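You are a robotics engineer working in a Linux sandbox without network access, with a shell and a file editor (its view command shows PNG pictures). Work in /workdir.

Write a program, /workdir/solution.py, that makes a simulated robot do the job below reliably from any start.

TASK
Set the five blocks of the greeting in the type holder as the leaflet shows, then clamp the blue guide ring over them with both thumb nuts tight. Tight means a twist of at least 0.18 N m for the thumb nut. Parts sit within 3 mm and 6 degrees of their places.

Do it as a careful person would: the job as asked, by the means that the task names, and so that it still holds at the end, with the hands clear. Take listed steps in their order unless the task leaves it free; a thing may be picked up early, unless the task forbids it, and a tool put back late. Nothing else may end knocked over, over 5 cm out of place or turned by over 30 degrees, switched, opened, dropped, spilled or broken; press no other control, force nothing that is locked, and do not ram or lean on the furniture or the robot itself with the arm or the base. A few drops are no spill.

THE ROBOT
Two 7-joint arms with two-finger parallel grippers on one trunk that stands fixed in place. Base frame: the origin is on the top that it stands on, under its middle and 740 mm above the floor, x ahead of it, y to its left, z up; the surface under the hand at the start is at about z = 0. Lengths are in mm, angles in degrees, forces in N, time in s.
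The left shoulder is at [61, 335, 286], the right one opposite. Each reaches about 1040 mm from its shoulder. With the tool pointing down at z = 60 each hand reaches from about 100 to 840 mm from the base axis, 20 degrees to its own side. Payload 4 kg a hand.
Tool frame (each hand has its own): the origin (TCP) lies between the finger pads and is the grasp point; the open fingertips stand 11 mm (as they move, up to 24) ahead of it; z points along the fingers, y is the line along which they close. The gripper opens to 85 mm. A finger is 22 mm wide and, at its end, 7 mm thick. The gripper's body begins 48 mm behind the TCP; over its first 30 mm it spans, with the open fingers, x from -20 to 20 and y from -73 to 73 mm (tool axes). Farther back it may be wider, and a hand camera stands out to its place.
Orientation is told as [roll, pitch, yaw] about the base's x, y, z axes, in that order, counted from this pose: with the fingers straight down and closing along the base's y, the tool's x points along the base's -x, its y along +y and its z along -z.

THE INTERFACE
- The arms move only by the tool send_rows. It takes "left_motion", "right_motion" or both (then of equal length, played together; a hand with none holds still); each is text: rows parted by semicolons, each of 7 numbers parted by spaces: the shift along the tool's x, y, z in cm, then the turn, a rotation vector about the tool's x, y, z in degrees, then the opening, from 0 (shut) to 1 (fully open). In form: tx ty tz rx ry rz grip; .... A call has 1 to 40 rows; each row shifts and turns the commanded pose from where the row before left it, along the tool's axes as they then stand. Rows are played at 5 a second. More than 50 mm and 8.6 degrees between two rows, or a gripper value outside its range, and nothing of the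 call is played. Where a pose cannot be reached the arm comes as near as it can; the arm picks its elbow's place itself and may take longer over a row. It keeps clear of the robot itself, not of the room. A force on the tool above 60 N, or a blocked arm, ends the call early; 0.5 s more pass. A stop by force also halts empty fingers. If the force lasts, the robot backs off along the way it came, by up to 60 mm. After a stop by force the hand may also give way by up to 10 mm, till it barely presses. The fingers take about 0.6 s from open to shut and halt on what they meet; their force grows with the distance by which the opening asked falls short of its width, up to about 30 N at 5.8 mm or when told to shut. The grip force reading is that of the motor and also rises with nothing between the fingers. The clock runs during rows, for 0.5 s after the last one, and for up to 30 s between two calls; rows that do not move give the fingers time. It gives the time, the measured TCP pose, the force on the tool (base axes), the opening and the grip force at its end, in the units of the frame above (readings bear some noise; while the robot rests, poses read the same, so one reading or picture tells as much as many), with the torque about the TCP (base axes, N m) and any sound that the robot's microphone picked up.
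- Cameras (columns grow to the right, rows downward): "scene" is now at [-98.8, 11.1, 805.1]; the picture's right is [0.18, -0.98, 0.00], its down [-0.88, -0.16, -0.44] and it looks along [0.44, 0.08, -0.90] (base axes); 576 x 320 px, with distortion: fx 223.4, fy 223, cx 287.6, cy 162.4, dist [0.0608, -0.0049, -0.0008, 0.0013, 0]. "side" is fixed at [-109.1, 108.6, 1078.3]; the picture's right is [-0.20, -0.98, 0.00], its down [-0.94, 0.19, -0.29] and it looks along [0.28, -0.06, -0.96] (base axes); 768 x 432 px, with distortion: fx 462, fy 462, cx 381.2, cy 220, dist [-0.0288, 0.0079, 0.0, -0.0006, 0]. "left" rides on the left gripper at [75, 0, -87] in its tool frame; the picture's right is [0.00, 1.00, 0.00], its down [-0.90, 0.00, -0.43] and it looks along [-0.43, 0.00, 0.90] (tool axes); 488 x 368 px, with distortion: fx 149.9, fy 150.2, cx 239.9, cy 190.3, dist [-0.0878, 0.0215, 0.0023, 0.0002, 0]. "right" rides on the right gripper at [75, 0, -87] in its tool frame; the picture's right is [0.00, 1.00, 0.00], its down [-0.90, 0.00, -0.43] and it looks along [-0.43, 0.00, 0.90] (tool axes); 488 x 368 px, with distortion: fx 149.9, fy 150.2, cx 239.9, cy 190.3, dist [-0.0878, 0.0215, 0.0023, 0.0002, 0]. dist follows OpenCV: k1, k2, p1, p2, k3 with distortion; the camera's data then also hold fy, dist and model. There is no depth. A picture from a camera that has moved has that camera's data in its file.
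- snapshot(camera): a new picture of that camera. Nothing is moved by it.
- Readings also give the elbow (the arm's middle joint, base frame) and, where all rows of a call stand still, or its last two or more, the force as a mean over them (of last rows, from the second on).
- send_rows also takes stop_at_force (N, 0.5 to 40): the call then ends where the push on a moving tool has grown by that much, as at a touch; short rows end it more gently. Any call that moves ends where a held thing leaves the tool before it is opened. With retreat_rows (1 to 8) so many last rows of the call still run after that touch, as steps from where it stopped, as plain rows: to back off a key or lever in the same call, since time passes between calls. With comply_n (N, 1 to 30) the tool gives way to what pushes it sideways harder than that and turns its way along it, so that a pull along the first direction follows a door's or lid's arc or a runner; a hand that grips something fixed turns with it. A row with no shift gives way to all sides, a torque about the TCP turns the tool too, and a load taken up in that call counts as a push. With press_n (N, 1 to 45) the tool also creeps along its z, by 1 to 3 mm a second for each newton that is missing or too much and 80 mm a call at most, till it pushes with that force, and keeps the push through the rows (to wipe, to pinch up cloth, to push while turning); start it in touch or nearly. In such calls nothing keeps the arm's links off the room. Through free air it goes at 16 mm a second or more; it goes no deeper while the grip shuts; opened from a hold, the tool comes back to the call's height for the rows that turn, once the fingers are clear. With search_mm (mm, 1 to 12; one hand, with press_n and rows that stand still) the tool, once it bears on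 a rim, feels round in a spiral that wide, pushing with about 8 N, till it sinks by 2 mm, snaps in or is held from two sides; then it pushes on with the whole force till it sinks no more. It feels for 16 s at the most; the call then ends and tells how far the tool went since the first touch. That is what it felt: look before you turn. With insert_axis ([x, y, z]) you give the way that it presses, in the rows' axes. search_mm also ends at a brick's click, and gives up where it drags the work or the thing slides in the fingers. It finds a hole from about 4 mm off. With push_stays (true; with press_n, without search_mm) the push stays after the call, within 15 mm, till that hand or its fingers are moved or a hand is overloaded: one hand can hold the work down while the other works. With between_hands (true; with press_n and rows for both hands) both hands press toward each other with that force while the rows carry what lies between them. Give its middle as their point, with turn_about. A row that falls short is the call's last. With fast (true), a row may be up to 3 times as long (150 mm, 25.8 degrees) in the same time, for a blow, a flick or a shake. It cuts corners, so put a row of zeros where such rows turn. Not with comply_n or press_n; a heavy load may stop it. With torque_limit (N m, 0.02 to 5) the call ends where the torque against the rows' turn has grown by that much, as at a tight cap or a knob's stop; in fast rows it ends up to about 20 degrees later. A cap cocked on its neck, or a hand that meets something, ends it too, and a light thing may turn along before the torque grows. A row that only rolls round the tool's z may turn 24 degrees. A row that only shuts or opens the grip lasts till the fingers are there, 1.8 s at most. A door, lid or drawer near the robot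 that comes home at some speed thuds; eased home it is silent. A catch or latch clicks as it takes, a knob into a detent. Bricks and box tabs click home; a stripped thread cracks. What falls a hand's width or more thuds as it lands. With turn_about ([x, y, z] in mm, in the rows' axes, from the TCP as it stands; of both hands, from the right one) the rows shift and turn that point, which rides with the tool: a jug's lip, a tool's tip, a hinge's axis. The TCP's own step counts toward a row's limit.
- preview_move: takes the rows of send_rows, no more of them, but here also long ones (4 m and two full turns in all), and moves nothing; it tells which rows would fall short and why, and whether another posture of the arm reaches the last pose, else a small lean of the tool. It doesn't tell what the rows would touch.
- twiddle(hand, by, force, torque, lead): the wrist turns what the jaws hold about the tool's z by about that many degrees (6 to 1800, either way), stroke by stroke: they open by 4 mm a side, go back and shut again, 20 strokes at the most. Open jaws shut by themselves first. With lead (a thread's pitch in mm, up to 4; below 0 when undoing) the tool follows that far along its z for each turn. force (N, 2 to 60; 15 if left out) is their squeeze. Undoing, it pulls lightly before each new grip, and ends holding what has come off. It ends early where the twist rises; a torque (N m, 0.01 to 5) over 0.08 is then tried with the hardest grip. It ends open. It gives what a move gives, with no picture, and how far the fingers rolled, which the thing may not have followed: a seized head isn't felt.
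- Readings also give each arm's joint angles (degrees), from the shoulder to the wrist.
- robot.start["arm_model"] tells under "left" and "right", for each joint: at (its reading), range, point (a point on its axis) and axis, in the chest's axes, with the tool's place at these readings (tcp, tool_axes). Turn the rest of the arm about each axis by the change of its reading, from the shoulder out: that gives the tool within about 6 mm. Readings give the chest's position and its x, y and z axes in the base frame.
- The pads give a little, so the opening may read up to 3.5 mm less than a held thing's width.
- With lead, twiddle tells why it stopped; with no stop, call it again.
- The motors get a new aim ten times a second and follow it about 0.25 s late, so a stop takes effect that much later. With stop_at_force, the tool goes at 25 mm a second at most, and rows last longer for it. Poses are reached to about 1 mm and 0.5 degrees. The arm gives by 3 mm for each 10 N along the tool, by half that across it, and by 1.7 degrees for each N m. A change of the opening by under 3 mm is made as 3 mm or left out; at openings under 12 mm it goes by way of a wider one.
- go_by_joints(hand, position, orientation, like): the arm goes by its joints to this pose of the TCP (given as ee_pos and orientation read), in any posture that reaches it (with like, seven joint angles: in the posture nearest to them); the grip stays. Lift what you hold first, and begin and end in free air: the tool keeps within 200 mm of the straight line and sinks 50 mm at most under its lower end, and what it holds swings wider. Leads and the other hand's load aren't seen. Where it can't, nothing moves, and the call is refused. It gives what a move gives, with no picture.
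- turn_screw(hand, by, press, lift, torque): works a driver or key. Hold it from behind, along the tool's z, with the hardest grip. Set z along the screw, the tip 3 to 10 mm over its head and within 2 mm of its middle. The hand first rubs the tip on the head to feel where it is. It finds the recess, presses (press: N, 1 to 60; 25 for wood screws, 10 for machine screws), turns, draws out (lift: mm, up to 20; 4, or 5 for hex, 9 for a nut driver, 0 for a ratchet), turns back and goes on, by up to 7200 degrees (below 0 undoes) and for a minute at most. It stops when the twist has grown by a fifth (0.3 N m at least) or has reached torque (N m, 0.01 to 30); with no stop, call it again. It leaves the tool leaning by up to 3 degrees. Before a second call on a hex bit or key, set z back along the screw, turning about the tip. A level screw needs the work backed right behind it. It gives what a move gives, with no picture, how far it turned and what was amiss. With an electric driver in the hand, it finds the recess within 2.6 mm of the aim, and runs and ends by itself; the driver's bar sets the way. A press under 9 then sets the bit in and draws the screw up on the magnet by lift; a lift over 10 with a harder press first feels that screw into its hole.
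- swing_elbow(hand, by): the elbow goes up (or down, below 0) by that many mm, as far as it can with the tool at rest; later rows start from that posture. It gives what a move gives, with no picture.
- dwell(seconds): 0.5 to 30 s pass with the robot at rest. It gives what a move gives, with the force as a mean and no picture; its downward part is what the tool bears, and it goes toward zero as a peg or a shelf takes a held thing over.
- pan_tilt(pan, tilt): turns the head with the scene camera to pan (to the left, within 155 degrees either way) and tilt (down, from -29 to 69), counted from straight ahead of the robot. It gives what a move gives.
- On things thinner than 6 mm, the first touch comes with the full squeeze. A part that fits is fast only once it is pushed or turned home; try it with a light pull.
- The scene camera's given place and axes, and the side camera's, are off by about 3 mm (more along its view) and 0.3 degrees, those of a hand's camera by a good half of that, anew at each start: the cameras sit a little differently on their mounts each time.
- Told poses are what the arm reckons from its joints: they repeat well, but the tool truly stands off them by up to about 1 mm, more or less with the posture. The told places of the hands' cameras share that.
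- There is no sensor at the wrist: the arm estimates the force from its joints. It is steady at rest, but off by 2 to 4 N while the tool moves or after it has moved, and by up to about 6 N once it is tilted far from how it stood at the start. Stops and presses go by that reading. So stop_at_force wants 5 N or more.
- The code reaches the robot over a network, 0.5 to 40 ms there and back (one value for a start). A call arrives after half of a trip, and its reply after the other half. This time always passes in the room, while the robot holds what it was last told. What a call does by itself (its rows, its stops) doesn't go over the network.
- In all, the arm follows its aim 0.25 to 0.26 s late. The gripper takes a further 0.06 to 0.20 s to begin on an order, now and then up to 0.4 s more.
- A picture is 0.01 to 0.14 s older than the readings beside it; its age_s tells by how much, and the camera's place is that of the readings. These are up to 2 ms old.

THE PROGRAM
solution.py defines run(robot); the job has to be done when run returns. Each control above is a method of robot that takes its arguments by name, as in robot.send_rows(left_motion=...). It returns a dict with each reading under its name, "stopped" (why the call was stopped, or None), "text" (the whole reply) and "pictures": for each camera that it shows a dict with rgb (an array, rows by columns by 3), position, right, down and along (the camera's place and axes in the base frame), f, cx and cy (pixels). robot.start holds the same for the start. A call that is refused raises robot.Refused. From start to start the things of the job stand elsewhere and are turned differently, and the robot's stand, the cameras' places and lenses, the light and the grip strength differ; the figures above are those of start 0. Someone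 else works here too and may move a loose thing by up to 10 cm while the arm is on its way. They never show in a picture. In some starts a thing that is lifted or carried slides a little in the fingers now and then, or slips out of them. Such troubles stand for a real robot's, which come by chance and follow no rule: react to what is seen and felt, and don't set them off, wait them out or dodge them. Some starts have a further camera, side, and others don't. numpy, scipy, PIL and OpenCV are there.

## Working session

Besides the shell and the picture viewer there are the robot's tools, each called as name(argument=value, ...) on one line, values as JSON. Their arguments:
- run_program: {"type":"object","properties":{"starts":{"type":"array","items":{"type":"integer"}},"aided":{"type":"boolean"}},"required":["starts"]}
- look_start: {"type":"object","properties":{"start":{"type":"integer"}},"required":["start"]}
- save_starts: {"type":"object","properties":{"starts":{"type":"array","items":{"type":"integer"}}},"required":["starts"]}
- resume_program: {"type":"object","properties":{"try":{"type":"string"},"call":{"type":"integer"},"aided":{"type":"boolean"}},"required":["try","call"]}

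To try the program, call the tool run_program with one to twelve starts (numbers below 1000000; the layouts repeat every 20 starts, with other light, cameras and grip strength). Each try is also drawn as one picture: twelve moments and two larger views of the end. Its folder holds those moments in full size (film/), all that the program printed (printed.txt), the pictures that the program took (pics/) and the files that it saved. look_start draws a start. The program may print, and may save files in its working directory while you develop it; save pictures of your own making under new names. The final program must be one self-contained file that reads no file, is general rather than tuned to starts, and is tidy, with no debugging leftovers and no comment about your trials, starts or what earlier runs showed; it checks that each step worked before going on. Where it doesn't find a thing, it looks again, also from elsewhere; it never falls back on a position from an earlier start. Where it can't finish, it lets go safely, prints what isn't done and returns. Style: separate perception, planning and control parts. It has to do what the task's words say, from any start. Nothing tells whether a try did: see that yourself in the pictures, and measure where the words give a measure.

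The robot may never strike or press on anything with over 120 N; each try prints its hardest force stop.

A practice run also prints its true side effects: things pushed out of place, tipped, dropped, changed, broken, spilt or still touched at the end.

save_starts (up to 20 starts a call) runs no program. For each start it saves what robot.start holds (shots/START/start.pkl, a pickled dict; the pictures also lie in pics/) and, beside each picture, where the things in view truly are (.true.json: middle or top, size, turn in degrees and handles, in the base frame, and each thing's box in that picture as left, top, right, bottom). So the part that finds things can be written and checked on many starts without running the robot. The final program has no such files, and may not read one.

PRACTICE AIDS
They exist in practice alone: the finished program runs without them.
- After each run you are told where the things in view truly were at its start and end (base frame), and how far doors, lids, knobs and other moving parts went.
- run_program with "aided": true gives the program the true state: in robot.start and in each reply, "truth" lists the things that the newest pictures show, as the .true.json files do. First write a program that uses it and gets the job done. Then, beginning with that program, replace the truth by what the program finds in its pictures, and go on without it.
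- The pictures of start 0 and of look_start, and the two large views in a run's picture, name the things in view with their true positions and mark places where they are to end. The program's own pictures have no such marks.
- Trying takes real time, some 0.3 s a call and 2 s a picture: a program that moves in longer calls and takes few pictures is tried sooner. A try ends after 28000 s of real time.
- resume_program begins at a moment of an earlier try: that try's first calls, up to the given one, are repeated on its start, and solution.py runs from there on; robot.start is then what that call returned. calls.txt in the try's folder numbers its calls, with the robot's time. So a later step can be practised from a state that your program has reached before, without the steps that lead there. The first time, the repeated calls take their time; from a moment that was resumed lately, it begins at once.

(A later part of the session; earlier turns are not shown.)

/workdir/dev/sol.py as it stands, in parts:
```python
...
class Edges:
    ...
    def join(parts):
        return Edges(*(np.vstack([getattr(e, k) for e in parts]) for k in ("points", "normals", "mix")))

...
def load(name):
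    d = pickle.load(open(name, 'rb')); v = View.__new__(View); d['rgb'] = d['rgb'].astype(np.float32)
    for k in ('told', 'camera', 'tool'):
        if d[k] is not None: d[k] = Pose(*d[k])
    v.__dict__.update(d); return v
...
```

```bash
cd /workdir; cat dev/dbg.py dev/expc.py dev/exp5.py dev/vis.py dev/truth.py dev/tab.py; python3 dev/tab.py
```

```text
import pickle
np.set_printoptions(suppress=True, linewidth=200, precision=2)
def show(a, tag=''):
    r = a.reply; e = a.aim.step_to(a.pose)
    print('%-8s' % tag, a.pose.p.round(1), 'err', e.round(1), 'F', a.force, 'w', a.opening, r[a.side+'_gripper_force'], 'q', a.joints[[2,6]], (a.stopped or '')[:90], r['t'])
def keep(v, name):
    d = dict(v.__dict__); d['rgb'] = d['rgb'].astype(np.uint8)
    for k in ('told', 'camera', 'tool'):
        if d[k] is not None: d[k] = (d[k].p, d[k].R)
    pickle.dump(d, open(name+'.pkl', 'wb')); return v
def load(name):
    d = pickle.load(open(name, 'rb')); v = View.__new__(View); d['rgb'] = d['rgb'].astype(np.float32)
    for k in ('told', 'camera', 'tool'):
        if d[k] is not None: d[k] = Pose(*d[k])
    v.__dict__.update(d); return v
def true(r, name):
    t = [t for t in r['truth'] if t['name'].startswith({'a': 'shortest'}.get(name, name))]
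    return [Pose.level(x['centre'], x['yaw']) for x in t]
def ps(P): return '%s yaw %.2f tilt %.2f' % (P.p.round(2), P.yaw, P.tilt)
def near_yaw(a, p, yaw, period=180, want=0):
    return min((yaw + k*period for k in range(int(360/period))), key=lambda y: abs(wrist_turn(a.side, p, y)-want))
def over(a, p, yaw, z, back=75):
    a.swing(Pose.tool(np.r_[p[:2], z] + heading(yaw)*back, yaw), rest=2)
def settle(a, goal, tol=0.25, n=4):
    for i in range(n):
        e = a.pose.step_to(goal)
        if np.abs(e[:2]).max() < tol and abs(e[5]) < 0.3 and i: break
        g = a.aim.nudged(e*0.8) if i else goal
        a.follow([g.shifted(UP*4)]*2+[g], rest=1); print('   settle', a.pose.step_to(goal).round(1))
def calib(a, H):
    views = []
    for k, phi in enumerate((100, 0, -100)):
        yaw = phi*(1 if a.wrist_now() > 0 or k else 1) + azimuth(a.side, H.p) - 180
        if not k: over(a, H.p, yaw, 200, 35)
        over(a, H.p, yaw, 75, 35)
        views.append(keep(a.look(), 'cal%d' % k))
    a.mount, fit = fit_mount(views, holder_shape, H)
    print('mount', a.mount, ps(fit.pose), fit.share, fit.count)
    return fit.pose
def run(robot):
    S = robot.start
    a, b = Arm(robot, 'right'), Arm(robot, 'left')
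    H = true(S, 'type holder')[0]; H.p[2] = 0
    H = calib(a, H)
    G = true(S, 'guide')[0]; G.p[2] = 18
    yaw = near_yaw(a, G.p, G.yaw)
    over(a, G.p, yaw, 75, 35); f = fit_edges([keep(a.look(), 'ring_top')], ring_shape, G); G = f.pose; print('ring', ps(G), f.share)
    yaw = near_yaw(a, G.p, G.yaw); side = G.R[:, 1]*(1 if G.R[1, 1] > 0 else -1)
    g = Pose.tool(np.r_[(G.p + side*39.1)[:2], 10.5+finger_reach(12)], yaw)
    a.grip(22); a.swing(g.shifted(UP*25)); settle(a, g, .5); keep(a.look(), 'ring_pre'); a.grip(0, 3); show(a, 'shut'); keep(a.look(), 'ring_shut')
    hold = a.pose.inverse() @ G
    a.shift(UP*50, 15, rest=2); show(a, 'up'); v = keep(a.look(), 'ring_up')
    f = fit_edges([v], ring_shape, v.tool @ hold, np.array([3, 3, 3, 3, 3, 3.])); print('in hand', (v.tool @ hold).step_to(f.pose), f.share); hold = v.tool.inverse() @ f.pose
    T = [H @ Pose.level([0, 0, 30], k) @ hold.inverse() for k in (0, 180)]
    T = min(T, key=lambda t: abs(wrist_turn(a.side, t.p, t.yaw_and_lean()[0])))
    a.swing(T.shifted(UP*40)); settle(a, T.shifted(UP*22)); keep(a.look(), 'ring_hover')
    a.shift(-UP*26, 2, stop_at_force=5); show(a, 'down'); print('   dz', a.pose.p[2]-T.p[2]); keep(a.look(), 'ring_down')
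    a.grip(17); a.shift(UP*45, 10); a.grip(40)
    for k, N in enumerate(true(S, 'thumb')):
        N.p[2] = 15
        yaw = 0
        over(a, N.p, yaw, 70, 0); over(a, N.p, yaw, 50, 0); f = fit_edges([keep(a.look(), 'nut_top')], nut_shape, N, reaches=(3, 1.5, 1.5)); N = Pose(f.pose.p); print('nut', ps(N), f.share)
        g = Pose.tool(np.r_[N.p[:2], 4+finger_reach(26)], yaw)
        settle(a, g, .4); keep(a.look(), 'nut_pre'); a.grip(0, 3); show(a, 'shut'); keep(a.look(), 'nut_shut')
        hold = a.pose.inverse() @ N
        a.shift(UP*55, 15, rest=2); v = keep(a.look(), 'nut_up')
        f = fit_edges([v], nut_shape, v.tool @ hold, np.array([3, 3, .1, .1, .1, .1]), (2, 1.5)); print('in hand', (v.tool @ hold).step_to(f.pose), f.share); hold = v.tool.inverse() @ f.pose
        P = H([60*(1-2*k), 0, 44+15]); yaw = azimuth(a.side, P)-180
        T = Pose.tool([0, 0, 0], yaw); T = T.shifted(P - T(hold.p))
        a.swing(T.shifted(UP*12)); settle(a, T.shifted(UP*1.5)); keep(a.look(), 'nut_hover%d' % k)
        a.shift(-UP*16, 1, stop_at_force=5); show(a, 'down'); print('   dz', a.pose.p[2]-T.p[2]); keep(a.look(), 'nut_down%d' % k)
        for i in range(6):
            r = robot.twiddle(hand='right', by=720 if i < 2 else 1800, lead=0.8 if k == 0 else 1.0, torque=0.3); a.read(r); a.aim = a.pose
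            print(r['text'].split('\n')[0:2], r['text'].split('\n')[-1], [l for l in r['text'].split('\n') if ':' not in l[:25]], r['right_torque']); show(a, 'tw'); print('   dz', a.pose.p[2]-T.p[2]); keep(a.look(), 'nut_tw%d%d' % (k, i))
            if i == 0: print(r['text'], r.keys())
            if r['stopped']: break
        a.asked_opening = 40; a.grip(40); a.shift(UP*40)
        f = fit_edges([a.look()], holder_shape, H); print('holder', H.step_to(f.pose), f.share); H = f.pose
    for nm in ('day', 'heart', 'lovely', 'a', 'have'):
        B = true(S, nm)[0]
        for k, (yaw, back) in enumerate(((0, 20), (-25, 40), (-50, 30)) if nm == 'day' else ((-100, 40), (-70, 60), (-40, 70)) if nm != 'have' else ((0, 75), (-25, 65), (20, 75))):
            if not k: a.shift(UP*40); over(a, B.p, yaw, 90, back)
            over(a, B.p, yaw, 45, back); show(a, nm); keep(a.look(), 'gl_%s%d' % (nm, k))
import pickle,numpy as np,cv2
np.set_printoptions(suppress=True, linewidth=200, precision=2)
def L(p): return pickle.load(open(p,'rb'))
def up(im,f): return cv2.resize(np.ascontiguousarray(im),None,fx=f,fy=f,interpolation=cv2.INTER_CUBIC)
def grid(ims,n):
    h=max(i.shape[0] for i in ims); w=max(i.shape[1] for i in ims)
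    ims=[np.pad(i,((0,h-i.shape[0]+2),(0,w-i.shape[1]+2),(0,0))) for i in ims]
    ims=ims+[ims[0]*0]*(-len(ims)%n)
    return np.vstack([np.hstack(ims[i:i+n]) for i in range(0,len(ims),n)])
def save(im,name='dev/v.png'): cv2.imwrite(name,np.ascontiguousarray(im[:,:,::-1]))
def proj(d,P):
    Q=(np.asarray(P,float)-d['position'])@np.array([d['right'],d['down'],d['along']]).T
    x,y=Q[...,0]/Q[...,2],Q[...,1]/Q[...,2]; k1,k2,p1,p2,k3=d['dist']; r=x*x+y*y; g=1+k1*r+k2*r*r+k3*r**3
    return np.stack([d['cx']+d['f']*(x*g+2*p1*x*y+p2*(r+2*x*x)), d['cy']+d['fy']*(y*g+p1*(r+2*y*y)+2*p2*x*y)],-1)
def ortho(d,c,yaw,w,h,z,res):
    a=np.radians(yaw); U,V=np.meshgrid(np.arange(-w/2,w/2,res)+res/2,-(np.arange(-h/2,h/2,res)+res/2))
    P=np.stack([c[0]+U*np.cos(a)-V*np.sin(a),c[1]+U*np.sin(a)+V*np.cos(a),U*0+z],-1)
    m=proj(d,P).astype(np.float32); return cv2.remap(d['rgb'],m[...,0],m[...,1],cv2.INTER_CUBIC)
import json,glob,pickle,numpy as np
def truth(s):
    th={}
    for f in glob.glob(f'/workdir/shots/{s}/pics/*.true.json'):
        for t in json.load(open(f))['things']: th[(t['name'],tuple(t['centre']))]=t
    return [th[k] for k in sorted(th)]
def start(s): return pickle.load(open(f'/workdir/shots/{s}/start.pkl','rb'))
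import json,glob,pickle
for s in range(20):
    th={}
    for f in glob.glob(f'shots/{s}/pics/*.true.json'):
        for t in json.load(open(f))['things']:
            th[(t['name'],tuple(t['centre']))]=t
    d=pickle.load(open(f'shots/{s}/start.pkl','rb'))
    print('== start',s,list(d['pictures']),d['left_ee_pos'],d['right_ee_pos'],d['head pan, tilt'], [ (c,p['f'],p['rgb'].shape[:2]) for c,p in d['pictures'].items()])
    for k in sorted(th):
        t=th[k]; print('   %-22s'%t['name'],t['centre'],t['size'],t['yaw'],t['tilt'])
== start 0 ['scene', 'right', 'left', 'side'] [525.9, 464.9, 289.4] [374.5, -34.2, 283.2] [10.2, 63.8] [('scene', 223.4, (320, 576)), ('right', 149.9, (368, 488)), ('left', 149.9, (368, 488)), ('side', 462.0, (432, 768))]
   day type block         [405.0, 109.0, 12.0] [31.0, 14.0, 23.0] 158.0 0
   guide ring             [267.0, -141.0, 15.0] [148.0, 90.0, 6.0] -101.0 0
   have type block        [85.0, 12.0, 12.0] [36.0, 14.0, 23.0] 116.0 0
   heart type block       [263.0, 259.0, 12.0] [23.0, 14.0, 23.0] -33.0 0
   leaflet                [572.0, -16.0, 133.0] [420.0, 193.0, 265.0] -89.0 0
   lovely type block      [202.0, 253.0, 12.0] [54.0, 14.0, 23.0] -97.0 0
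   ring rest              [267.0, -141.0, 6.0] [60.0, 100.0, 12.0] -101.0 0
   shortest type block    [102.0, 133.0, 12.0] [18.0, 14.0, 23.0] 146.0 0
   thumb nut              [391.0, 19.0, 8.0] [26.0, 26.0, 15.0] -101.0 0
   thumb nut              [425.0, -51.0, 8.0] [26.0, 26.0, 15.0] -15.0 0
   type holder            [253.0, 108.0, 22.0] [156.0, 92.0, 44.0] -79.0 0
== start 1 ['scene', 'right', 'left', 'side'] [355.8, 517.1, 339.5] [375.1, 29.7, 314.7] [5.5, 65.0] [('scene', 242.0, (320, 576)), ('right', 149.9, (368, 488)), ('left', 149.9, (368, 488)), ('side', 496.7, (432, 768))]
   day type block         [287.0, 441.0, 12.0] [31.0, 14.0, 23.0] 174.0 0
   guide ring             [163.0, -46.0, 15.0] [148.0, 90.0, 6.0] -160.0 0
   have type block        [281.0, 279.0, 12.0] [36.0, 14.0, 23.0] -104.0 0
   heart type block       [379.0, 294.0, 12.0] [23.0, 14.0, 23.0] 141.0 0
   leaflet                [513.0, -72.0, 133.0] [420.0, 193.0, 265.0] -132.0 0
   lovely type block      [259.0, 137.0, 12.0] [54.0, 14.0, 23.0] -179.0 0
   ring rest              [163.0, -46.0, 6.0] [60.0, 100.0, 12.0] -160.0 0
   shortest type block    [358.0, 447.0, 12.0] [18.0, 14.0, 23.0] 132.0 0
   thumb nut              [297.0, 69.0, 8.0] [26.0, 26.0, 15.0] 45.0 0
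   thumb nut              [377.0, 3.0, 8.0] [26.0, 26.0, 15.0] 41.0 0
   type holder            [411.0, 166.0, 22.0] [156.0, 92.0, 44.0] -35.0 0
== start 2 ['scene', 'right', 'left', 'side'] [539.7, 65.5, 326.4] [503.0, -291.1, 292.6] [-10.9, 68.8] [('scene', 258.5, (320, 576)), ('right', 149.9, (368, 488)), ('left', 149.9, (368, 488)), ('side', 427.0, (432, 768))]
   day type block         [424.0, -42.0, 12.0] [31.0, 14.0, 23.0] 163.0 0
   guide ring             [391.0, -212.0, 15.0] [148.0, 90.0, 6.0] -86.0 0
   have type block        [410.0, 178.0, 12.0] [36.0, 14.0, 23.0] -177.0 0
   heart type block       [284.0, 117.0, 12.0] [23.0, 14.0, 23.0] 96.0 0
   leaflet                [566.0, -13.0, 133.0] [420.0, 193.0, 265.0] -93.0 0
   lovely type block      [246.0, 119.0, 12.0] [54.0, 14.0, 23.0] 73.0 0
   ring rest              [391.0, -212.0, 6.0] [60.0, 100.0, 12.0] -86.0 0
   shortest type block    [296.0, 67.0, 12.0] [18.0, 14.0, 23.0] -148.0 0
   thumb nut              [53.0, -108.0, 8.0] [26.0, 26.0, 15.0] 130.0 0
   thumb nut              [350.0, 81.0, 8.0] [26.0, 26.0, 15.0] -159.0 0
   type holder            [217.0, -74.0, 22.0] [156.0, 92.0, 44.0] 80.0 0
== start 3 ['scene', 'right', 'left', 'side'] [497.0, 553.1, 285.4] [373.3, 45.5, 349.6] [7.2, 61.4] [('scene', 191.3, (320, 576)), ('right', 149.9, (368, 488)), ('left', 149.9, (368, 488)), ('side', 566.0, (432, 768))]
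   day type block         [341.0, 343.0, 12.0] [31.0, 14.0, 23.0] 177.0 0
   guide ring             [144.0, -75.0, 15.0] [148.0, 90.0, 6.0] -147.0 0
   have type block        [541.0, 252.0, 12.0] [36.0, 14.0, 23.0] -59.0 0
   heart type block       [405.0, 311.0, 12.0] [23.0, 14.0, 23.0] 60.0 0
   leaflet                [454.0, -59.0, 133.0] [420.0, 193.0, 265.0] -132.0 0
   lovely type block      [313.0, 23.0, 12.0] [54.0, 14.0, 23.0] -32.0 0
   ring rest              [144.0, -75.0, 6.0] [60.0, 100.0, 12.0] -147.0 0
   shortest type block    [438.0, 235.0, 12.0] [18.0, 14.0, 23.0] -75.0 0
   thumb nut              [63.0, 125.0, 8.0] [26.0, 26.0, 15.0] -145.0 0
   thumb nut              [123.0, 69.0, 8.0] [26.0, 26.0, 15.0] -94.0 0
   type holder            [269.0, 176.0, 22.0] [156.0, 92.0, 44.0] 144.0 0
== start 4 ['scene', 'right', 'left', 'side'] [436.4, 530.2, 264.7] [370.0, 69.2, 288.7] [20.3, 55.9] [('scene', 232.0, (320, 576)), ('right', 149.9, (368, 488)), ('left', 149.9, (368, 488)), ('side', 566.0, (432, 768))]
   day type block         [505.0, 568.0, 12.0] [31.0, 14.0, 23.0] 29.0 0
   guide ring             [272.0, 202.0, 15.0] [148.0, 90.0, 6.0] -165.0 0
   have type block        [654.0, 484.0, 12.0] [36.0, 14.0, 23.0] -163.0 0
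   heart type block       [629.0, 524.0, 12.0] [23.0, 14.0, 23.0] 62.0 0
   leaflet                [556.0, 153.0, 133.0] [420.0, 193.0, 265.0] -132.0 0
   lovely type block      [461.0, 354.0, 12.0] [54.0, 14.0, 23.0] -4.0 0
   ring rest              [272.0, 202.0, 6.0] [60.0, 100.0, 12.0] -165.0 0
   shortest type block    [402.0, 284.0, 12.0] [18.0, 14.0, 23.0] -138.0 0
   thumb nut              [237.0, 62.0, 8.0] [26.0, 26.0, 15.0] 5.0 0
   thumb nut              [255.0, 389.0, 8.0] [26.0, 26.0, 15.0] -75.0 0
   type holder            [333.0, 446.0, 22.0] [156.0, 92.0, 44.0] 140.0 0
== start 5 ['scene', 'right', 'left', 'side'] [438.9, 611.4, 252.7] [373.5, 46.9, 327.9] [-3.8, 64.2] [('scene', 249.7, (320, 576)), ('right', 149.9, (368, 488)), ('left', 149.9, (368, 488)), ('side', 566.0, (432, 768))]
   day type block         [421.0, 64.0, 12.0] [31.0, 14.0, 23.0] 110.0 0
   guide ring             [308.0, -29.0, 15.0] [148.0, 90.0, 6.0] -131.0 0
   have type block        [593.0, 215.0, 12.0] [36.0, 14.0, 23.0] -72.0 0
   heart type block       [410.0, 403.0, 12.0] [23.0, 14.0, 23.0] -74.0 0
   leaflet                [609.0, 13.0, 133.0] [420.0, 193.0, 265.0] -135.0 0
   lovely type block      [446.0, 454.0, 12.0] [54.0, 14.0, 23.0] 55.0 0
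   ring rest              [308.0, -29.0, 6.0] [60.0, 100.0, 12.0] -131.0 0
   shortest type block    [502.0, 183.0, 12.0] [18.0, 14.0, 23.0] 175.0 0
   thumb nut              [212.0, 198.0, 8.0] [26.0, 26.0, 15.0] 158.0 0
   thumb nut              [304.0, 81.0, 8.0] [26.0, 26.0, 15.0] -38.0 0
   type holder            [443.0, 293.0, 22.0] [156.0, 92.0, 44.0] 44.0 0
== start 6 ['scene', 'right', 'left', 'side'] [445.7, 112.1, 322.2] [465.6, -281.4, 332.8] [19.2, 65.4] [('scene', 237.6, (320, 576)), ('right', 149.9, (368, 488)), ('left', 149.9, (368, 488)), ('side', 416.9, (432, 768))]
   day type block         [387.0, 107.0, 12.0] [31.0, 14.0, 23.0] 21.0 0
   guide ring             [325.0, -252.0, 15.0] [148.0, 90.0, 6.0] -90.0 0
   have type block        [438.0, 110.0, 12.0] [36.0, 14.0, 23.0] -147.0 0
   heart type block       [339.0, 267.0, 12.0] [23.0, 14.0, 23.0] -128.0 0
   leaflet                [624.0, -99.0, 133.0] [420.0, 193.0, 265.0] -89.0 0
   lovely type block      [233.0, 225.0, 12.0] [54.0, 14.0, 23.0] -27.0 0
   ring rest              [325.0, -252.0, 6.0] [60.0, 100.0, 12.0] -90.0 0
   shortest type block    [101.0, -3.0, 12.0] [18.0, 14.0, 23.0] 7.0 0
   thumb nut              [180.0, -213.0, 8.0] [26.0, 26.0, 15.0] -122.0 0
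   thumb nut              [413.0, -81.0, 8.0] [26.0, 26.0, 15.0] 65.0 0
   type holder            [288.0, -31.0, 22.0] [156.0, 92.0, 44.0] -125.0 0
== start 7 ['scene', 'right', 'left', 'side'] [400.3, 554.8, 348.4] [372.0, 53.0, 305.8] [56.7, 60.1] [('scene', 232.0, (320, 576)), ('right', 149.9, (368, 488)), ('left', 149.9, (368, 488)), ('side', 566.0, (432, 768))]
   day type block         [605.0, 550.0, 12.0] [31.0, 14.0, 23.0] 122.0 0
   guide ring             [176.0, 158.0, 15.0] [148.0, 90.0, 6.0] -120.0 0
   have type block        [516.0, 428.0, 12.0] [36.0, 14.0, 23.0] -86.0 0
   heart type block       [620.0, 433.0, 12.0] [23.0, 14.0, 23.0] 73.0 0
   leaflet                [605.0, 163.0, 133.0] [420.0, 193.0, 265.0] -131.0 0
   lovely type block      [511.0, 552.0, 12.0] [54.0, 14.0, 23.0] 59.0 0
   ring rest              [176.0, 158.0, 6.0] [60.0, 100.0, 12.0] -120.0 0
   shortest type block    [515.0, 283.0, 12.0] [18.0, 14.0, 23.0] 93.0 0
   thumb nut              [409.0, 459.0, 8.0] [26.0, 26.0, 15.0] -63.0 0
   thumb nut              [453.0, 379.0, 8.0] [26.0, 26.0, 15.0] -139.0 0
   type holder            [382.0, 293.0, 22.0] [156.0, 92.0, 44.0] -135.0 0
== start 8 ['scene', 'right', 'left', 'side'] [403.9, 493.6, 335.1] [369.9, 72.0, 346.4] [45.7, 62.5] [('scene', 202.6, (320, 576)), ('right', 149.9, (368, 488)), ('left', 149.9, (368, 488)), ('side', 494.7, (432, 768))]
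   day type block         [393.0, 48.0, 12.0] [31.0, 14.0, 23.0] -24.0 0
   guide ring             [235.0, -26.0, 15.0] [148.0, 90.0, 6.0] -141.0 0
   have type block        [447.0, 126.0, 12.0] [36.0, 14.0, 23.0] 4.0 0
   heart type block       [505.0, 336.0, 12.0] [23.0, 14.0, 23.0] 58.0 0
   leaflet                [547.0, -45.0, 133.0] [420.0, 193.0, 265.0] -135.0 0
   lovely type block      [381.0, 149.0, 12.0] [54.0, 14.0, 23.0] -131.0 0
   ring rest              [235.0, -26.0, 6.0] [60.0, 100.0, 12.0] -141.0 0
   shortest type block    [249.0, 420.0, 12.0] [18.0, 14.0, 23.0] -64.0 0
   thumb nut              [46.0, 110.0, 8.0] [26.0, 26.0, 15.0] -145.0 0
   thumb nut              [283.0, 115.0, 8.0] [26.0, 26.0, 15.0] 59.0 0
   type holder            [347.0, 284.0, 22.0] [156.0, 92.0, 44.0] -42.0 0
== start 9 ['scene', 'right', 'left', 'side'] [354.2, 514.1, 350.0] [374.2, 38.7, 292.6] [28.2, 62.3] [('scene', 212.1, (320, 576)), ('right', 149.9, (368, 488)), ('left', 149.9, (368, 488)), ('side', 544.4, (432, 768))]
   day type block         [217.0, 340.0, 12.0] [31.0, 14.0, 23.0] 170.0 0
   guide ring             [385.0, 80.0, 15.0] [148.0, 90.0, 6.0] -67.0 0
   have type block        [277.0, 140.0, 12.0] [36.0, 14.0, 23.0] -156.0 0
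   heart type block       [241.0, 406.0, 12.0] [23.0, 14.0, 23.0] -146.0 0
   leaflet                [619.0, 255.0, 133.0] [420.0, 193.0, 265.0] -90.0 0
   lovely type block      [341.0, 349.0, 12.0] [54.0, 14.0, 23.0] -51.0 0
   ring rest              [385.0, 80.0, 6.0] [60.0, 100.0, 12.0] -67.0 0
   shortest type block    [208.0, 598.0, 12.0] [18.0, 14.0, 23.0] 165.0 0
   thumb nut              [130.0, 135.0, 8.0] [26.0, 26.0, 15.0] 27.0 0
   thumb nut              [477.0, 229.0, 8.0] [26.0, 26.0, 15.0] 147.0 0
   type holder            [269.0, 231.0, 22.0] [156.0, 92.0, 44.0] 2.0 0
== start 10 ['scene', 'right', 'left', 'side'] [423.5, 630.6, 327.6] [375.0, 29.1, 324.9] [19.7, 61.3] [('scene', 235.5, (320, 576)), ('right', 149.9, (368, 488)), ('left', 149.9, (368, 488)), ('side', 503.9, (432, 768))]
   day type block         [589.0, 413.0, 12.0] [31.0, 14.0, 23.0] -42.0 0
   guide ring             [193.0, -7.0, 15.0] [148.0, 90.0, 6.0] -146.0 0
   have type block        [497.0, 190.0, 12.0] [36.0, 14.0, 23.0] 129.0 0
   heart type block       [568.0, 314.0, 12.0] [23.0, 14.0, 23.0] 128.0 0
   leaflet                [612.0, 19.0, 133.0] [420.0, 193.0, 265.0] -134.0 0
   lovely type block      [422.0, 232.0, 12.0] [54.0, 14.0, 23.0] 167.0 0
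   ring rest              [193.0, -7.0, 6.0] [60.0, 100.0, 12.0] -146.0 0
   shortest type block    [508.0, 345.0, 12.0] [18.0, 14.0, 23.0] -19.0 0
   thumb nut              [270.0, 271.0, 8.0] [26.0, 26.0, 15.0] 15.0 0
   thumb nut              [344.0, 63.0, 8.0] [26.0, 26.0, 15.0] -170.0 0
   type holder            [427.0, 444.0, 22.0] [156.0, 92.0, 44.0] -159.0 0
== start 11 ['scene', 'right', 'left', 'side'] [420.2, 465.6, 335.2] [375.3, 22.4, 306.2] [48.3, 66.8] [('scene', 254.3, (320, 576)), ('right', 149.9, (368, 488)), ('left', 149.9, (368, 488)), ('side', 503.7, (432, 768))]
   day type block         [573.0, 347.0, 12.0] [31.0, 14.0, 23.0] -169.0 0
   guide ring             [275.0, 107.0, 15.0] [148.0, 90.0, 6.0] -174.0 0
   have type block        [380.0, 497.0, 12.0] [36.0, 14.0, 23.0] -74.0 0
   heart type block       [395.0, 393.0, 12.0] [23.0, 14.0, 23.0] 168.0 0
   leaflet                [667.0, 180.0, 133.0] [420.0, 193.0, 265.0] -140.0 0
   lovely type block      [309.0, 534.0, 12.0] [54.0, 14.0, 23.0] -3.0 0
   ring rest              [275.0, 107.0, 6.0] [60.0, 100.0, 12.0] -174.0 0
   shortest type block    [426.0, 440.0, 12.0] [18.0, 14.0, 23.0] -16.0 0
   thumb nut              [179.0, 178.0, 8.0] [26.0, 26.0, 15.0] 112.0 0
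   thumb nut              [206.0, 300.0, 8.0] [26.0, 26.0, 15.0] -136.0 0
   type holder            [433.0, 255.0, 22.0] [156.0, 92.0, 44.0] 75.0 0
== start 12 ['scene', 'right', 'left', 'side'] [445.3, 509.4, 304.1] [371.5, 61.8, 284.6] [21.1, 61.1] [('scene', 220.5, (320, 576)), ('right', 149.9, (368, 488)), ('left', 149.9, (368, 488)), ('side', 417.0, (432, 768))]
   day type block         [552.0, 343.0, 12.0] [31.0, 14.0, 23.0] 61.0 0
   guide ring             [238.0, 22.0, 15.0] [148.0, 90.0, 6.0] -124.0 0
   have type block        [342.0, 349.0, 12.0] [36.0, 14.0, 23.0] 0.0 0
   heart type block       [442.0, 172.0, 12.0] [23.0, 14.0, 23.0] 142.0 0
   leaflet                [534.0, 29.0, 133.0] [420.0, 193.0, 265.0] -133.0 0
   lovely type block      [236.0, 228.0, 12.0] [54.0, 14.0, 23.0] 51.0 0
   ring rest              [238.0, 22.0, 6.0] [60.0, 100.0, 12.0] -124.0 0
   shortest type block    [572.0, 253.0, 12.0] [18.0, 14.0, 23.0] -113.0 0
   thumb nut              [94.0, 197.0, 8.0] [26.0, 26.0, 15.0] 23.0 0
   thumb nut              [269.0, 184.0, 8.0] [26.0, 26.0, 15.0] 5.0 0
   type holder            [390.0, 240.0, 22.0] [156.0, 92.0, 44.0] -140.0 0
== start 13 ['scene', 'right', 'left', 'side'] [374.0, 267.9, 338.5] [457.5, -50.7, 257.3] [19.4, 68.8] [('scene', 236.6, (320, 576)), ('right', 149.9, (368, 488)), ('left', 149.9, (368, 488)), ('side', 516.3, (432, 768))]
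   day type block         [423.0, 206.0, 12.0] [31.0, 14.0, 23.0] 12.0 0
   guide ring             [109.0, -103.0, 15.0] [148.0, 90.0, 6.0] -163.0 0
   have type block        [318.0, 319.0, 12.0] [36.0, 14.0, 23.0] 68.0 0
   heart type block       [491.0, 146.0, 12.0] [23.0, 14.0, 23.0] 120.0 0
   leaflet                [459.0, -127.0, 133.0] [420.0, 193.0, 265.0] -136.0 0
   lovely type block      [407.0, 50.0, 12.0] [54.0, 14.0, 23.0] -8.0 0
   ring rest              [109.0, -103.0, 6.0] [60.0, 100.0, 12.0] -163.0 0
   shortest type block    [305.0, 206.0, 12.0] [18.0, 14.0, 23.0] -74.0 0
   thumb nut              [160.0, 151.0, 8.0] [26.0, 26.0, 15.0] -56.0 0
   thumb nut              [330.0, 117.0, 8.0] [26.0, 26.0, 15.0] 72.0 0
   type holder            [267.0, 23.0, 22.0] [156.0, 92.0, 44.0] 158.0 0
== start 14 ['scene', 'right', 'left', 'side'] [374.3, -41.1, 250.7] [435.9, -451.2, 294.6] [-24.5, 59.1] [('scene', 246.6, (320, 576)), ('right', 149.9, (368, 488)), ('left', 149.9, (368, 488)), ('side', 566.0, (432, 768))]
   day type block         [278.0, -296.0, 12.0] [31.0, 14.0, 23.0] -99.0 0
   guide ring             [488.0, -325.0, 15.0] [148.0, 90.0, 6.0] -45.0 0
   have type block        [210.0, -171.0, 12.0] [36.0, 14.0, 23.0] 102.0 0
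   heart type block       [237.0, -16.0, 12.0] [23.0, 14.0, 23.0] 125.0 0
   leaflet                [465.0, -29.0, 133.0] [420.0, 193.0, 265.0] -41.0 0
   lovely type block      [316.0, -235.0, 12.0] [54.0, 14.0, 23.0] 107.0 0
   ring rest              [488.0, -325.0, 6.0] [60.0, 100.0, 12.0] -45.0 0
   shortest type block    [137.0, -220.0, 12.0] [18.0, 14.0, 23.0] 44.0 0
   thumb nut              [172.0, -266.0, 8.0] [26.0, 26.0, 15.0] -8.0 0
   thumb nut              [306.0, -400.0, 8.0] [26.0, 26.0, 15.0] -180.0 0
   type holder            [238.0, -512.0, 22.0] [156.0, 92.0, 44.0] 49.0 0
== start 15 ['scene', 'right', 'left', 'side'] [417.3, 467.8, 263.2] [376.4, 8.4, 281.0] [32.9, 53.4] [('scene', 259.2, (320, 576)), ('right', 149.9, (368, 488)), ('left', 149.9, (368, 488)), ('side', 566.0, (432, 768))]
   day type block         [541.0, 343.0, 12.0] [31.0, 14.0, 23.0] 62.0 0
   guide ring             [299.0, 14.0, 15.0] [148.0, 90.0, 6.0] -139.0 0
   have type block        [637.0, 353.0, 12.0] [36.0, 14.0, 23.0] 145.0 0
   heart type block       [491.0, 294.0, 12.0] [23.0, 14.0, 23.0] -127.0 0
   leaflet                [582.0, 61.0, 133.0] [420.0, 193.0, 265.0] -135.0 0
   lovely type block      [375.0, 296.0, 12.0] [54.0, 14.0, 23.0] -63.0 0
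   ring rest              [299.0, 14.0, 6.0] [60.0, 100.0, 12.0] -139.0 0
   shortest type block    [275.0, 258.0, 12.0] [18.0, 14.0, 23.0] -124.0 0
   thumb nut              [224.0, 145.0, 8.0] [26.0, 26.0, 15.0] -4.0 0
   thumb nut              [313.0, 218.0, 8.0] [26.0, 26.0, 15.0] -158.0 0
   type holder            [415.0, 174.0, 22.0] [156.0, 92.0, 44.0] 29.0 0
== start 16 ['scene', 'right', 'left', 'side'] [401.1, 600.6, 350.0] [376.9, 5.2, 256.9] [25.6, 60.4] [('scene', 246.5, (320, 576)), ('right', 149.9, (368, 488)), ('left', 149.9, (368, 488)), ('side', 566.0, (432, 768))]
   day type block         [486.0, 308.0, 12.0] [31.0, 14.0, 23.0] -116.0 0
   guide ring             [208.0, 165.0, 15.0] [148.0, 90.0, 6.0] -108.0 0
   have type block        [418.0, 203.0, 12.0] [36.0, 14.0, 23.0] 178.0 0
   heart type block       [374.0, 380.0, 12.0] [23.0, 14.0, 23.0] 85.0 0
   leaflet                [486.0, 51.0, 133.0] [420.0, 193.0, 265.0] -133.0 0
   lovely type block      [445.0, 336.0, 12.0] [54.0, 14.0, 23.0] 31.0 0
   ring rest              [208.0, 165.0, 6.0] [60.0, 100.0, 12.0] -108.0 0
   shortest type block    [534.0, 337.0, 12.0] [18.0, 14.0, 23.0] 24.0 0
   thumb nut              [338.0, 340.0, 8.0] [26.0, 26.0, 15.0] 135.0 0
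   thumb nut              [459.0, 238.0, 8.0] [26.0, 26.0, 15.0] -129.0 0
   type holder            [243.0, 444.0, 22.0] [156.0, 92.0, 44.0] 173.0 0
== start 17 ['scene', 'right', 'left', 'side'] [457.6, 516.1, 284.0] [370.1, 69.3, 322.9] [20.0, 55.6] [('scene', 249.1, (320, 576)), ('right', 149.9, (368, 488)), ('left', 149.9, (368, 488)), ('side', 483.5, (432, 768))]
   day type block         [525.0, 616.0, 12.0] [31.0, 14.0, 23.0] 111.0 0
   guide ring             [335.0, 115.0, 15.0] [148.0, 90.0, 6.0] -126.0 0
   have type block        [413.0, 544.0, 12.0] [36.0, 14.0, 23.0] -36.0 0
   heart type block       [547.0, 268.0, 12.0] [23.0, 14.0, 23.0] -116.0 0
   leaflet                [666.0, 187.0, 133.0] [420.0, 193.0, 265.0] -135.0 0
   lovely type block      [600.0, 495.0, 12.0] [54.0, 14.0, 23.0] -106.0 0
   ring rest              [335.0, 115.0, 6.0] [60.0, 100.0, 12.0] -126.0 0
   shortest type block    [618.0, 440.0, 12.0] [18.0, 14.0, 23.0] -137.0 0
   thumb nut              [374.0, 13.0, 8.0] [26.0, 26.0, 15.0] 75.0 0
   thumb nut              [443.0, 206.0, 8.0] [26.0, 26.0, 15.0] -43.0 0
   type holder            [427.0, 361.0, 22.0] [156.0, 92.0, 44.0] -3.0 0
== start 18 ['scene', 'right', 'left', 'side'] [367.5, 79.1, 344.2] [357.4, -289.4, 337.3] [3.1, 63.7] [('scene', 261.2, (320, 576)), ('right', 149.9, (368, 488)), ('left', 149.9, (368, 488)), ('side', 453.7, (432, 768))]
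   day type block         [122.0, -35.0, 12.0] [31.0, 14.0, 23.0] -80.0 0
   guide ring             [396.0, -306.0, 15.0] [148.0, 90.0, 6.0] -92.0 0
   have type block        [354.0, 173.0, 12.0] [36.0, 14.0, 23.0] 44.0 0
   heart type block       [382.0, 86.0, 12.0] [23.0, 14.0, 23.0] -155.0 0
   leaflet                [603.0, -31.0, 133.0] [420.0, 193.0, 265.0] -93.0 0
   lovely type block      [233.0, 32.0, 12.0] [54.0, 14.0, 23.0] -133.0 0
   ring rest              [396.0, -306.0, 6.0] [60.0, 100.0, 12.0] -92.0 0
   shortest type block    [404.0, 277.0, 12.0] [18.0, 14.0, 23.0] 133.0 0
   thumb nut              [309.0, -258.0, 8.0] [26.0, 26.0, 15.0] 78.0 0
   thumb nut              [310.0, -70.0, 8.0] [26.0, 26.0, 15.0] 96.0 0
   type holder            [221.0, -173.0, 22.0] [156.0, 92.0, 44.0] 180.0 0
== start 19 ['scene', 'right', 'left', 'side'] [467.4, 567.8, 254.9] [370.7, 60.0, 247.8] [19.8, 54.0] [('scene', 250.0, (320, 576)), ('right', 149.9, (368, 488)), ('left', 149.9, (368, 488)), ('side', 566.0, (432, 768))]
   day type block         [710.0, 329.0, 12.0] [31.0, 14.0, 23.0] 69.0 0
   guide ring             [313.0, -19.0, 15.0] [148.0, 90.0, 6.0] -129.0 0
   have type block        [591.0, 301.0, 12.0] [36.0, 14.0, 23.0] 16.0 0
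   heart type block       [311.0, 160.0, 12.0] [23.0, 14.0, 23.0] 96.0 0
   leaflet                [598.0, 12.0, 133.0] [420.0, 193.0, 265.0] -136.0 0
   lovely type block      [439.0, 326.0, 12.0] [54.0, 14.0, 23.0] -43.0 0
   ring rest              [313.0, -19.0, 6.0] [60.0, 100.0, 12.0] -129.0 0
   shortest type block    [385.0, 366.0, 12.0] [18.0, 14.0, 23.0] -103.0 0
   thumb nut              [404.0, 49.0, 8.0] [26.0, 26.0, 15.0] 29.0 0
   thumb nut              [423.0, 121.0, 8.0] [26.0, 26.0, 15.0] -95.0 0
   type holder            [194.0, 267.0, 22.0] [156.0, 92.0, 44.0] 62.0 0
```

```bash
cd /workdir; ls runs/003_start0 runs/005_start0 runs/007_start0 runs/003_start0/pics | head -150; cat dev/t2.py; cat shots/0/pics/000_scene.true.json | head -80
```

```text
runs/003_start0:
a.pkl
calls.txt
day.pkl
film
film.png
heart.pkl
holder0.pkl
holder1.pkl
leaf0.pkl
leaf1.pkl
leaf2.pkl
leaf3.pkl
leaf4.pkl
leaf5.pkl
leaf6.pkl
leaf7.pkl
lovely.pkl
nut.pkl
pics
printed.txt
ring0.pkl
solution.py

runs/003_start0/pics:
000_left.json
000_left.png
000_right.json
000_right.png
000_scene.json
000_scene.png
000_side.json
000_side.png
004_right.json
004_right.png
007_right.json
007_right.png
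009_right.json
009_right.png
011_right.json
011_right.png
013_right.json
013_right.png
016_right.json
016_right.png
018_right.json
018_right.png
020_right.json
020_right.png
024_right.json
024_right.png
026_right.json
026_right.png
030_right.json
030_right.png
035_right.json
035_right.png
039_right.json
039_right.png
044_right.json
044_right.png
049_right.json
049_right.png
054_right.json
054_right.png

runs/005_start0:
cal0.pkl
cal1.pkl
cal2.pkl
cal3.pkl
calls.txt
day_floor.pkl
day_hover.pkl
day_pre.pkl
day_shut.pkl
day_top.pkl
day_up.pkl
film
film.png
pics
printed.txt
solution.py
w0.pkl
w14.pkl
w26.pkl
w40.pkl
w54.pkl
w70.pkl
w85.pkl
wall0-1.pkl
wall01.pkl
wall1-1.pkl
wall11.pkl

runs/007_start0:
cal0.pkl
cal1.pkl
cal2.pkl
calls.txt
film
film.png
gl_a0.pkl
gl_a1.pkl
gl_a2.pkl
gl_day0.pkl
gl_day1.pkl
gl_day2.pkl
gl_have0.pkl
gl_have1.pkl
gl_have2.pkl
gl_heart0.pkl
gl_heart1.pkl
gl_heart2.pkl
gl_lovely0.pkl
gl_lovely1.pkl
gl_lovely2.pkl
nut_down0.pkl
nut_down1.pkl
nut_hover0.pkl
nut_hover1.pkl
nut_pre.pkl
nut_shut.pkl
nut_top.pkl
nut_tw00.pkl
nut_tw01.pkl
nut_tw02.pkl
nut_tw10.pkl
nut_up.pkl
pics
printed.txt
ring_down.pkl
ring_hover.pkl
ring_pre.pkl
ring_shut.pkl
ring_top.pkl
ring_up.pkl
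solution.py
from sol import *
from vis import save, up, grid
import time
T={'day':([405,109],158),'heart':([263,259],-33),'lovely':([202,253],-97),'a':([102,133],146),'have':([85,12],116)}
ims=[];out={}
for nm,(c,yaw) in T.items():
    acc=[]
    for k in range(3):
        v=load(f'runs/007_start0/gl_{nm}{k}.pkl'); t=time.time()
        P,m=fit_block(v,nm,Pose.level([*c,11.5],yaw)); print(nm,ps(P),m,time.time()-t)
        L=BLOCK_LENGTH[nm]; X,Y=np.meshgrid(np.arange(-L/2,L/2,.25)+.125,-(np.arange(-7,7,.25)+.125))
        acc.append(v.sample(v.project(P(np.stack([X,Y,X*0+11.5],-1)))))
    out[nm]=acc
    ims+=[up(np.clip(a,0,255).astype(np.uint8),2) for a in acc+[np.mean(acc,0)]]
save(grid(ims,4)); pickle.dump(out,open('dev/faces.pkl','wb'))
{"time_s": 0.0, "things": [{"name": "type holder", "centre": [253.0, 108.0, 22.0], "size": [156.0, 92.0, 44.0], "yaw": -79.0, "tilt": 0, "foot_top_z": [0.0, 44.0], "box": [258, 158, 300, 181]}, {"name": "have type block", "centre": [85.0, 12.0, 12.0], "size": [36.0, 14.0, 23.0], "yaw": 116.0, "tilt": 0, "foot_top_z": [0.0, 23.0]}, {"name": "shortest type block", "centre": [102.0, 133.0, 12.0], "size": [18.0, 14.0, 23.0], "yaw": 146.0, "tilt": 0, "foot_top_z": [0.0, 23.0], "box": [261, 201, 267, 208]}, {"name": "day type block", "centre": [405.0, 109.0, 12.0], "size": [31.0, 14.0, 23.0], "yaw": 158.0, "tilt": 0, "foot_top_z": [0.0, 23.0], "box": [282, 132, 289, 141]}, {"name": "heart type block", "centre": [263.0, 259.0, 12.0], "size": [23.0, 14.0, 23.0], "yaw": -33.0, "tilt": 0, "foot_top_z": [0.0, 23.0], "box": [238, 157, 245, 165]}, {"name": "lovely type block", "centre": [202.0, 253.0, 12.0], "size": [54.0, 14.0, 23.0], "yaw": -97.0, "tilt": 0, "foot_top_z": [0.0, 23.0], "box": [231, 170, 247, 179]}, {"name": "guide ring", "centre":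 [267.0, -141.0, 15.0], "size": [148.0, 90.0, 6.0], "yaw": -101.0, "tilt": 0, "foot_top_z": [12.0, 18.0], "box": [324, 165, 364, 187]}, {"name": "thumb nut", "centre": [391.0, 19.0, 8.0], "size": [26.0, 26.0, 15.0], "yaw": -101.0, "tilt": 0, "foot_top_z": [0.0, 15.0], "box": [303, 139, 309, 147]}, {"name": "thumb nut", "centre": [425.0, -51.0, 8.0], "size": [26.0, 26.0, 15.0], "yaw": -15.0, "tilt": 0, "foot_top_z": [0.0, 15.0], "box": [320, 135, 327, 142]}, {"name": "leaflet", "centre": [572.0, -16.0, 133.0], "size": [420.0, 193.0, 265.0], "yaw": -89.0, "tilt": 0, "foot_top_z": [0.0, 265.0], "box": [269, 42, 393, 135]}, {"name": "ring rest", "centre": [267.0, -141.0, 6.0], "size": [60.0, 100.0, 12.0], "yaw": -101.0, "tilt": 0, "foot_top_z": [0.0, 12.0], "box": [331, 162, 354, 191]}]}
```

View /workdir/start0/pics/000_side.png

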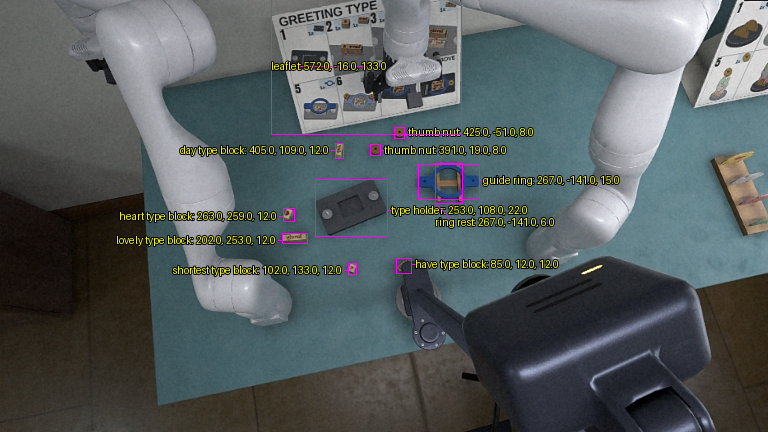

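View /workdir/dev/v.png

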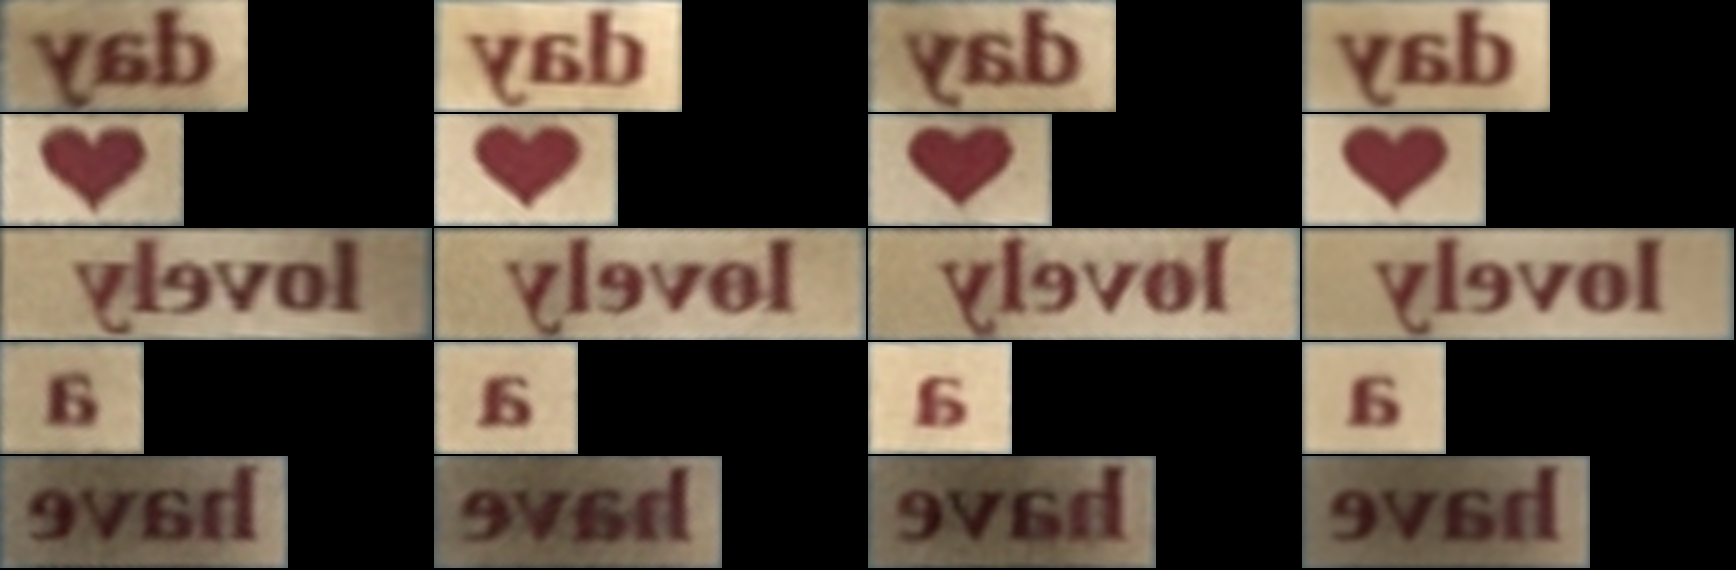

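```bash
cd /workdir; cat > dev/mkglyph.py <<'EOF'
import pickle,numpy as np,cv2
from scipy import ndimage
F=pickle.load(open('dev/faces.pkl','rb'))
out={}
for nm in ('a','have','heart','day','lovely'):
    acc=[]
    for im in F[nm]:
        g=im[...,1].astype(np.float32)
        h,w=g.shape
        Y,X=np.mgrid[:h,:w]; X=X/w*2-1; Y=Y/h*2-1
        deg=4 if nm in('have','lovely') else 2
        A=np.stack([X**i*Y**j for i in range(deg+1) for j in range(2)],-1).reshape(-1,2*(deg+1))
        inner=np.zeros((h,w),bool); inner[3:-3,3:-3]=True
        m=inner.copy()
        for _ in range(8):
            c=np.linalg.lstsq(A[m.ravel()],g.ravel()[m.ravel()],rcond=None)[0]; bg=(A@c).reshape(h,w)
            m=inner&~ndimage.binary_dilation(g<0.88*bg,iterations=2)
        k=np.clip(1-g/bg,0,1); k[:2]=k[-1:]=0; k[:,:5]=k[:,-5:]=0
        acc.append(k)
    k=np.mean(acc,0)/0.70
    est=k.copy()
    for _ in range(12):
        est=np.clip(est+ndimage.gaussian_filter(k-ndimage.gaussian_filter(est,1.9),1.9),0,1)
    s=cv2.resize(est,(est.shape[1]//2,est.shape[0]//2),interpolation=cv2.INTER_AREA)
    q=np.digitize(s,[0.25,0.5,0.8])
    lab,n=ndimage.label(q>0,np.ones((3,3)))
    for i in range(1,n+1):
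        if q[lab==i].max()<2: q[lab==i]=0
    while not q[0].any() and not q[-1].any(): q=q[1:-1]
    while not q[:,0].any() and not q[:,-1].any(): q=q[:,1:-1]
    out[nm]=q
txt='GLYPHS = {\n'
for nm,q in out.items():
    txt+='    "%s": """\n'%nm+'\n'.join('|'+''.join(' .+#'[v] for v in r)+'|' for r in q)+'\n""",\n'
txt+='}\n'
print(txt); open('dev/glyphs.txt','w').write(txt)
EOF
python3 dev/mkglyph.py
```

```text
GLYPHS = {
    "a": """
|              |
|    .......   |
|  .+##++++#+  |
| .+###+...#+. |
| .###+.   ..  |
| .####.       |
| .####++..    |
| .####++##+.  |
| .####..+###+ |
| .###+  .####.|
| .####   +###.|
| +####. .+###.|
|.+####+++###+ |
|.+++++.+++++. |
""",
    "have": """
|                                                     .... |
|                                                    +###+ |
|                                                   .####. |
|                                                   .####  |
|                                                   .####  |
|                                                   .####  |
|    ....      ...         .      ......       ......####  |
|  .+###++.  .+##.  ..++++++.  +####+###.    .+###+++####  |
| +###++###. .+##.   .+####+  +####. .+#+.  .+###++++####  |
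|.###+  +###. .+#.   .+###+   +###.   .++.  .###+.  .####  |
|+###.  ####+  +#+. .+####.  .####.        .+###+.  .+###  |
|+###+.+####+  .+#+..+###+   .####+....   ..+###+....####  |
|.+##++######.  .++++####.   .#####++++++...+###+...+####  |
|......+#####.   ++++###+    .+###+++####+..+###+...+####. |
|       ####+.   .######.    .+###...+####..+###+...+####  |
|      .####+    .+####+      ####. .+####...###+.  .###+  |
|      +###+      .####.     .####+..+####. .####. .+####  |
|.+++++###+       .###+      .####+++####+..+####+..+####+ |
|.++++++++         .#+       .+++++++++++.  ++++++...+++#+.|
|   .               .                ...        ..         |
|                                                          |
|                                                          |
|                                                          |
|                                                          |
""",
    "heart": """
|    ..+++.       ..++...    |
|   .+#####++.   .+######+   |
|  .#########+  +#########+  |
|  ###########+++##########. |
| +########################+ |
| +#########################.|
| +#########################.|
| +#########################.|
| .########################+ |
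|  +#######################. |
|   +#####################+  |
|   .####################+   |
|     +#################+    |
|      +###############+     |
|       +############+.      |
|        .##########+        |
|         .+#######+         |
|           +#####.          |
|            +###.           |
|             +#+            |
|             .+.            |
|                            |
""",
    "day": """
|                                              |
|                               ......         |
|                              .+###++.        |
|                              .+####.         |
|                               +###+          |
|                               +###+          |
|                               +###+          |
| ....   ......     ........    +####+....     |
|.++++. .++##++.  .+#######+.  .+####+++##+.   |
|.+##+. .+####++..+####+.+##+. .+###+..+####.  |
| .+++.  +####+..+####+   .+.   +###+   .####. |
|  +++. .+###+.  +####.         +###+    +###+ |
|  .+#+..####+   .####++...    .+###+    +###+ |
|  .+##+####+.   .#####+##++.  .+###+.   +###+ |
|   .+######+    .####+.+####. .+###+.   +###+ |
|   .+#####+.    +####.  +###+..+###+.  .+###+ |
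|    .+####+.    .####.  +####..+###+.  .+###. |
|    .+####.     +####+..+####..+####.  +###+. |
|     .+##+.    .+#####+#####++++####+++###+.  |
|      +##+     .++++++++##++..++###++###++.   |
|      .+#.                     ..........     |
|      .+#+                                    |
|       .++. ...                               |
|        +++++++                               |
|        .++###+                               |
|         ..+..                                |
""",
    "lovely": """
|                                                                        |
|                 ....                                              ...  |
|                +###+.                                            ++#++.|
|               .+###+.                                           .+####.|
|                +###.                                             +###+ |
|                +###.                                             +###+ |
|               .+###.                                             +###+ |
| ...   ......  .+###.       ..      ...     .         ......      +###+ |
|.+#+. .++####+..+###.   .+#+##++   .+#+.   .+####+. .+######+..  .+###+ |
|.##+.  .#####+..+###.  .+###++##+. .+#+.   .#####+..+###++####+. .+###+ |
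| .#+   .####+. .+###.  +###. .###+  .#+.   .####+  +###+..+###+. .+###+ |
|  ++.  +####.. .+###. .####. .####.  +#+   +####. .+###+..+####. .+###+.|
|  ++. .+###+.. .+###. .####+.+####+  .#+  .####+  .####+..+####+..+###+ |
|  .++..####... .+###. .+####+#####.  .++. +###+.  .####+..+####+..+###+ |
|   ++++###+... .+###.  ...++.+####.   .+++####.   .####+..+####+..+###+ |
|   .+#####.    .+###.         ####.    +#####+     +###+  .####+..+###+ |
|    +####+.    .+###.        .####.    .#####.     +###+  .####.  +###+ |
|    .####.     .+###+        +###+      +###+      .###+..+###+   +###+.|
|     +##+.    .+#####. ...+++###+       .###.       +###++###+.  .#####.|
|     .#+.     .+####+....+++##+.         +#+         .++++++.    .+++++.|
|     .++.      ..        ....                                           |
|      ++.   ..                                                          |
|      .++.  ++                                                          |
|       .++.+#+.                                                         |
|        +####+.                                                         |
|         ++++.                                                          |
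""",
}
```

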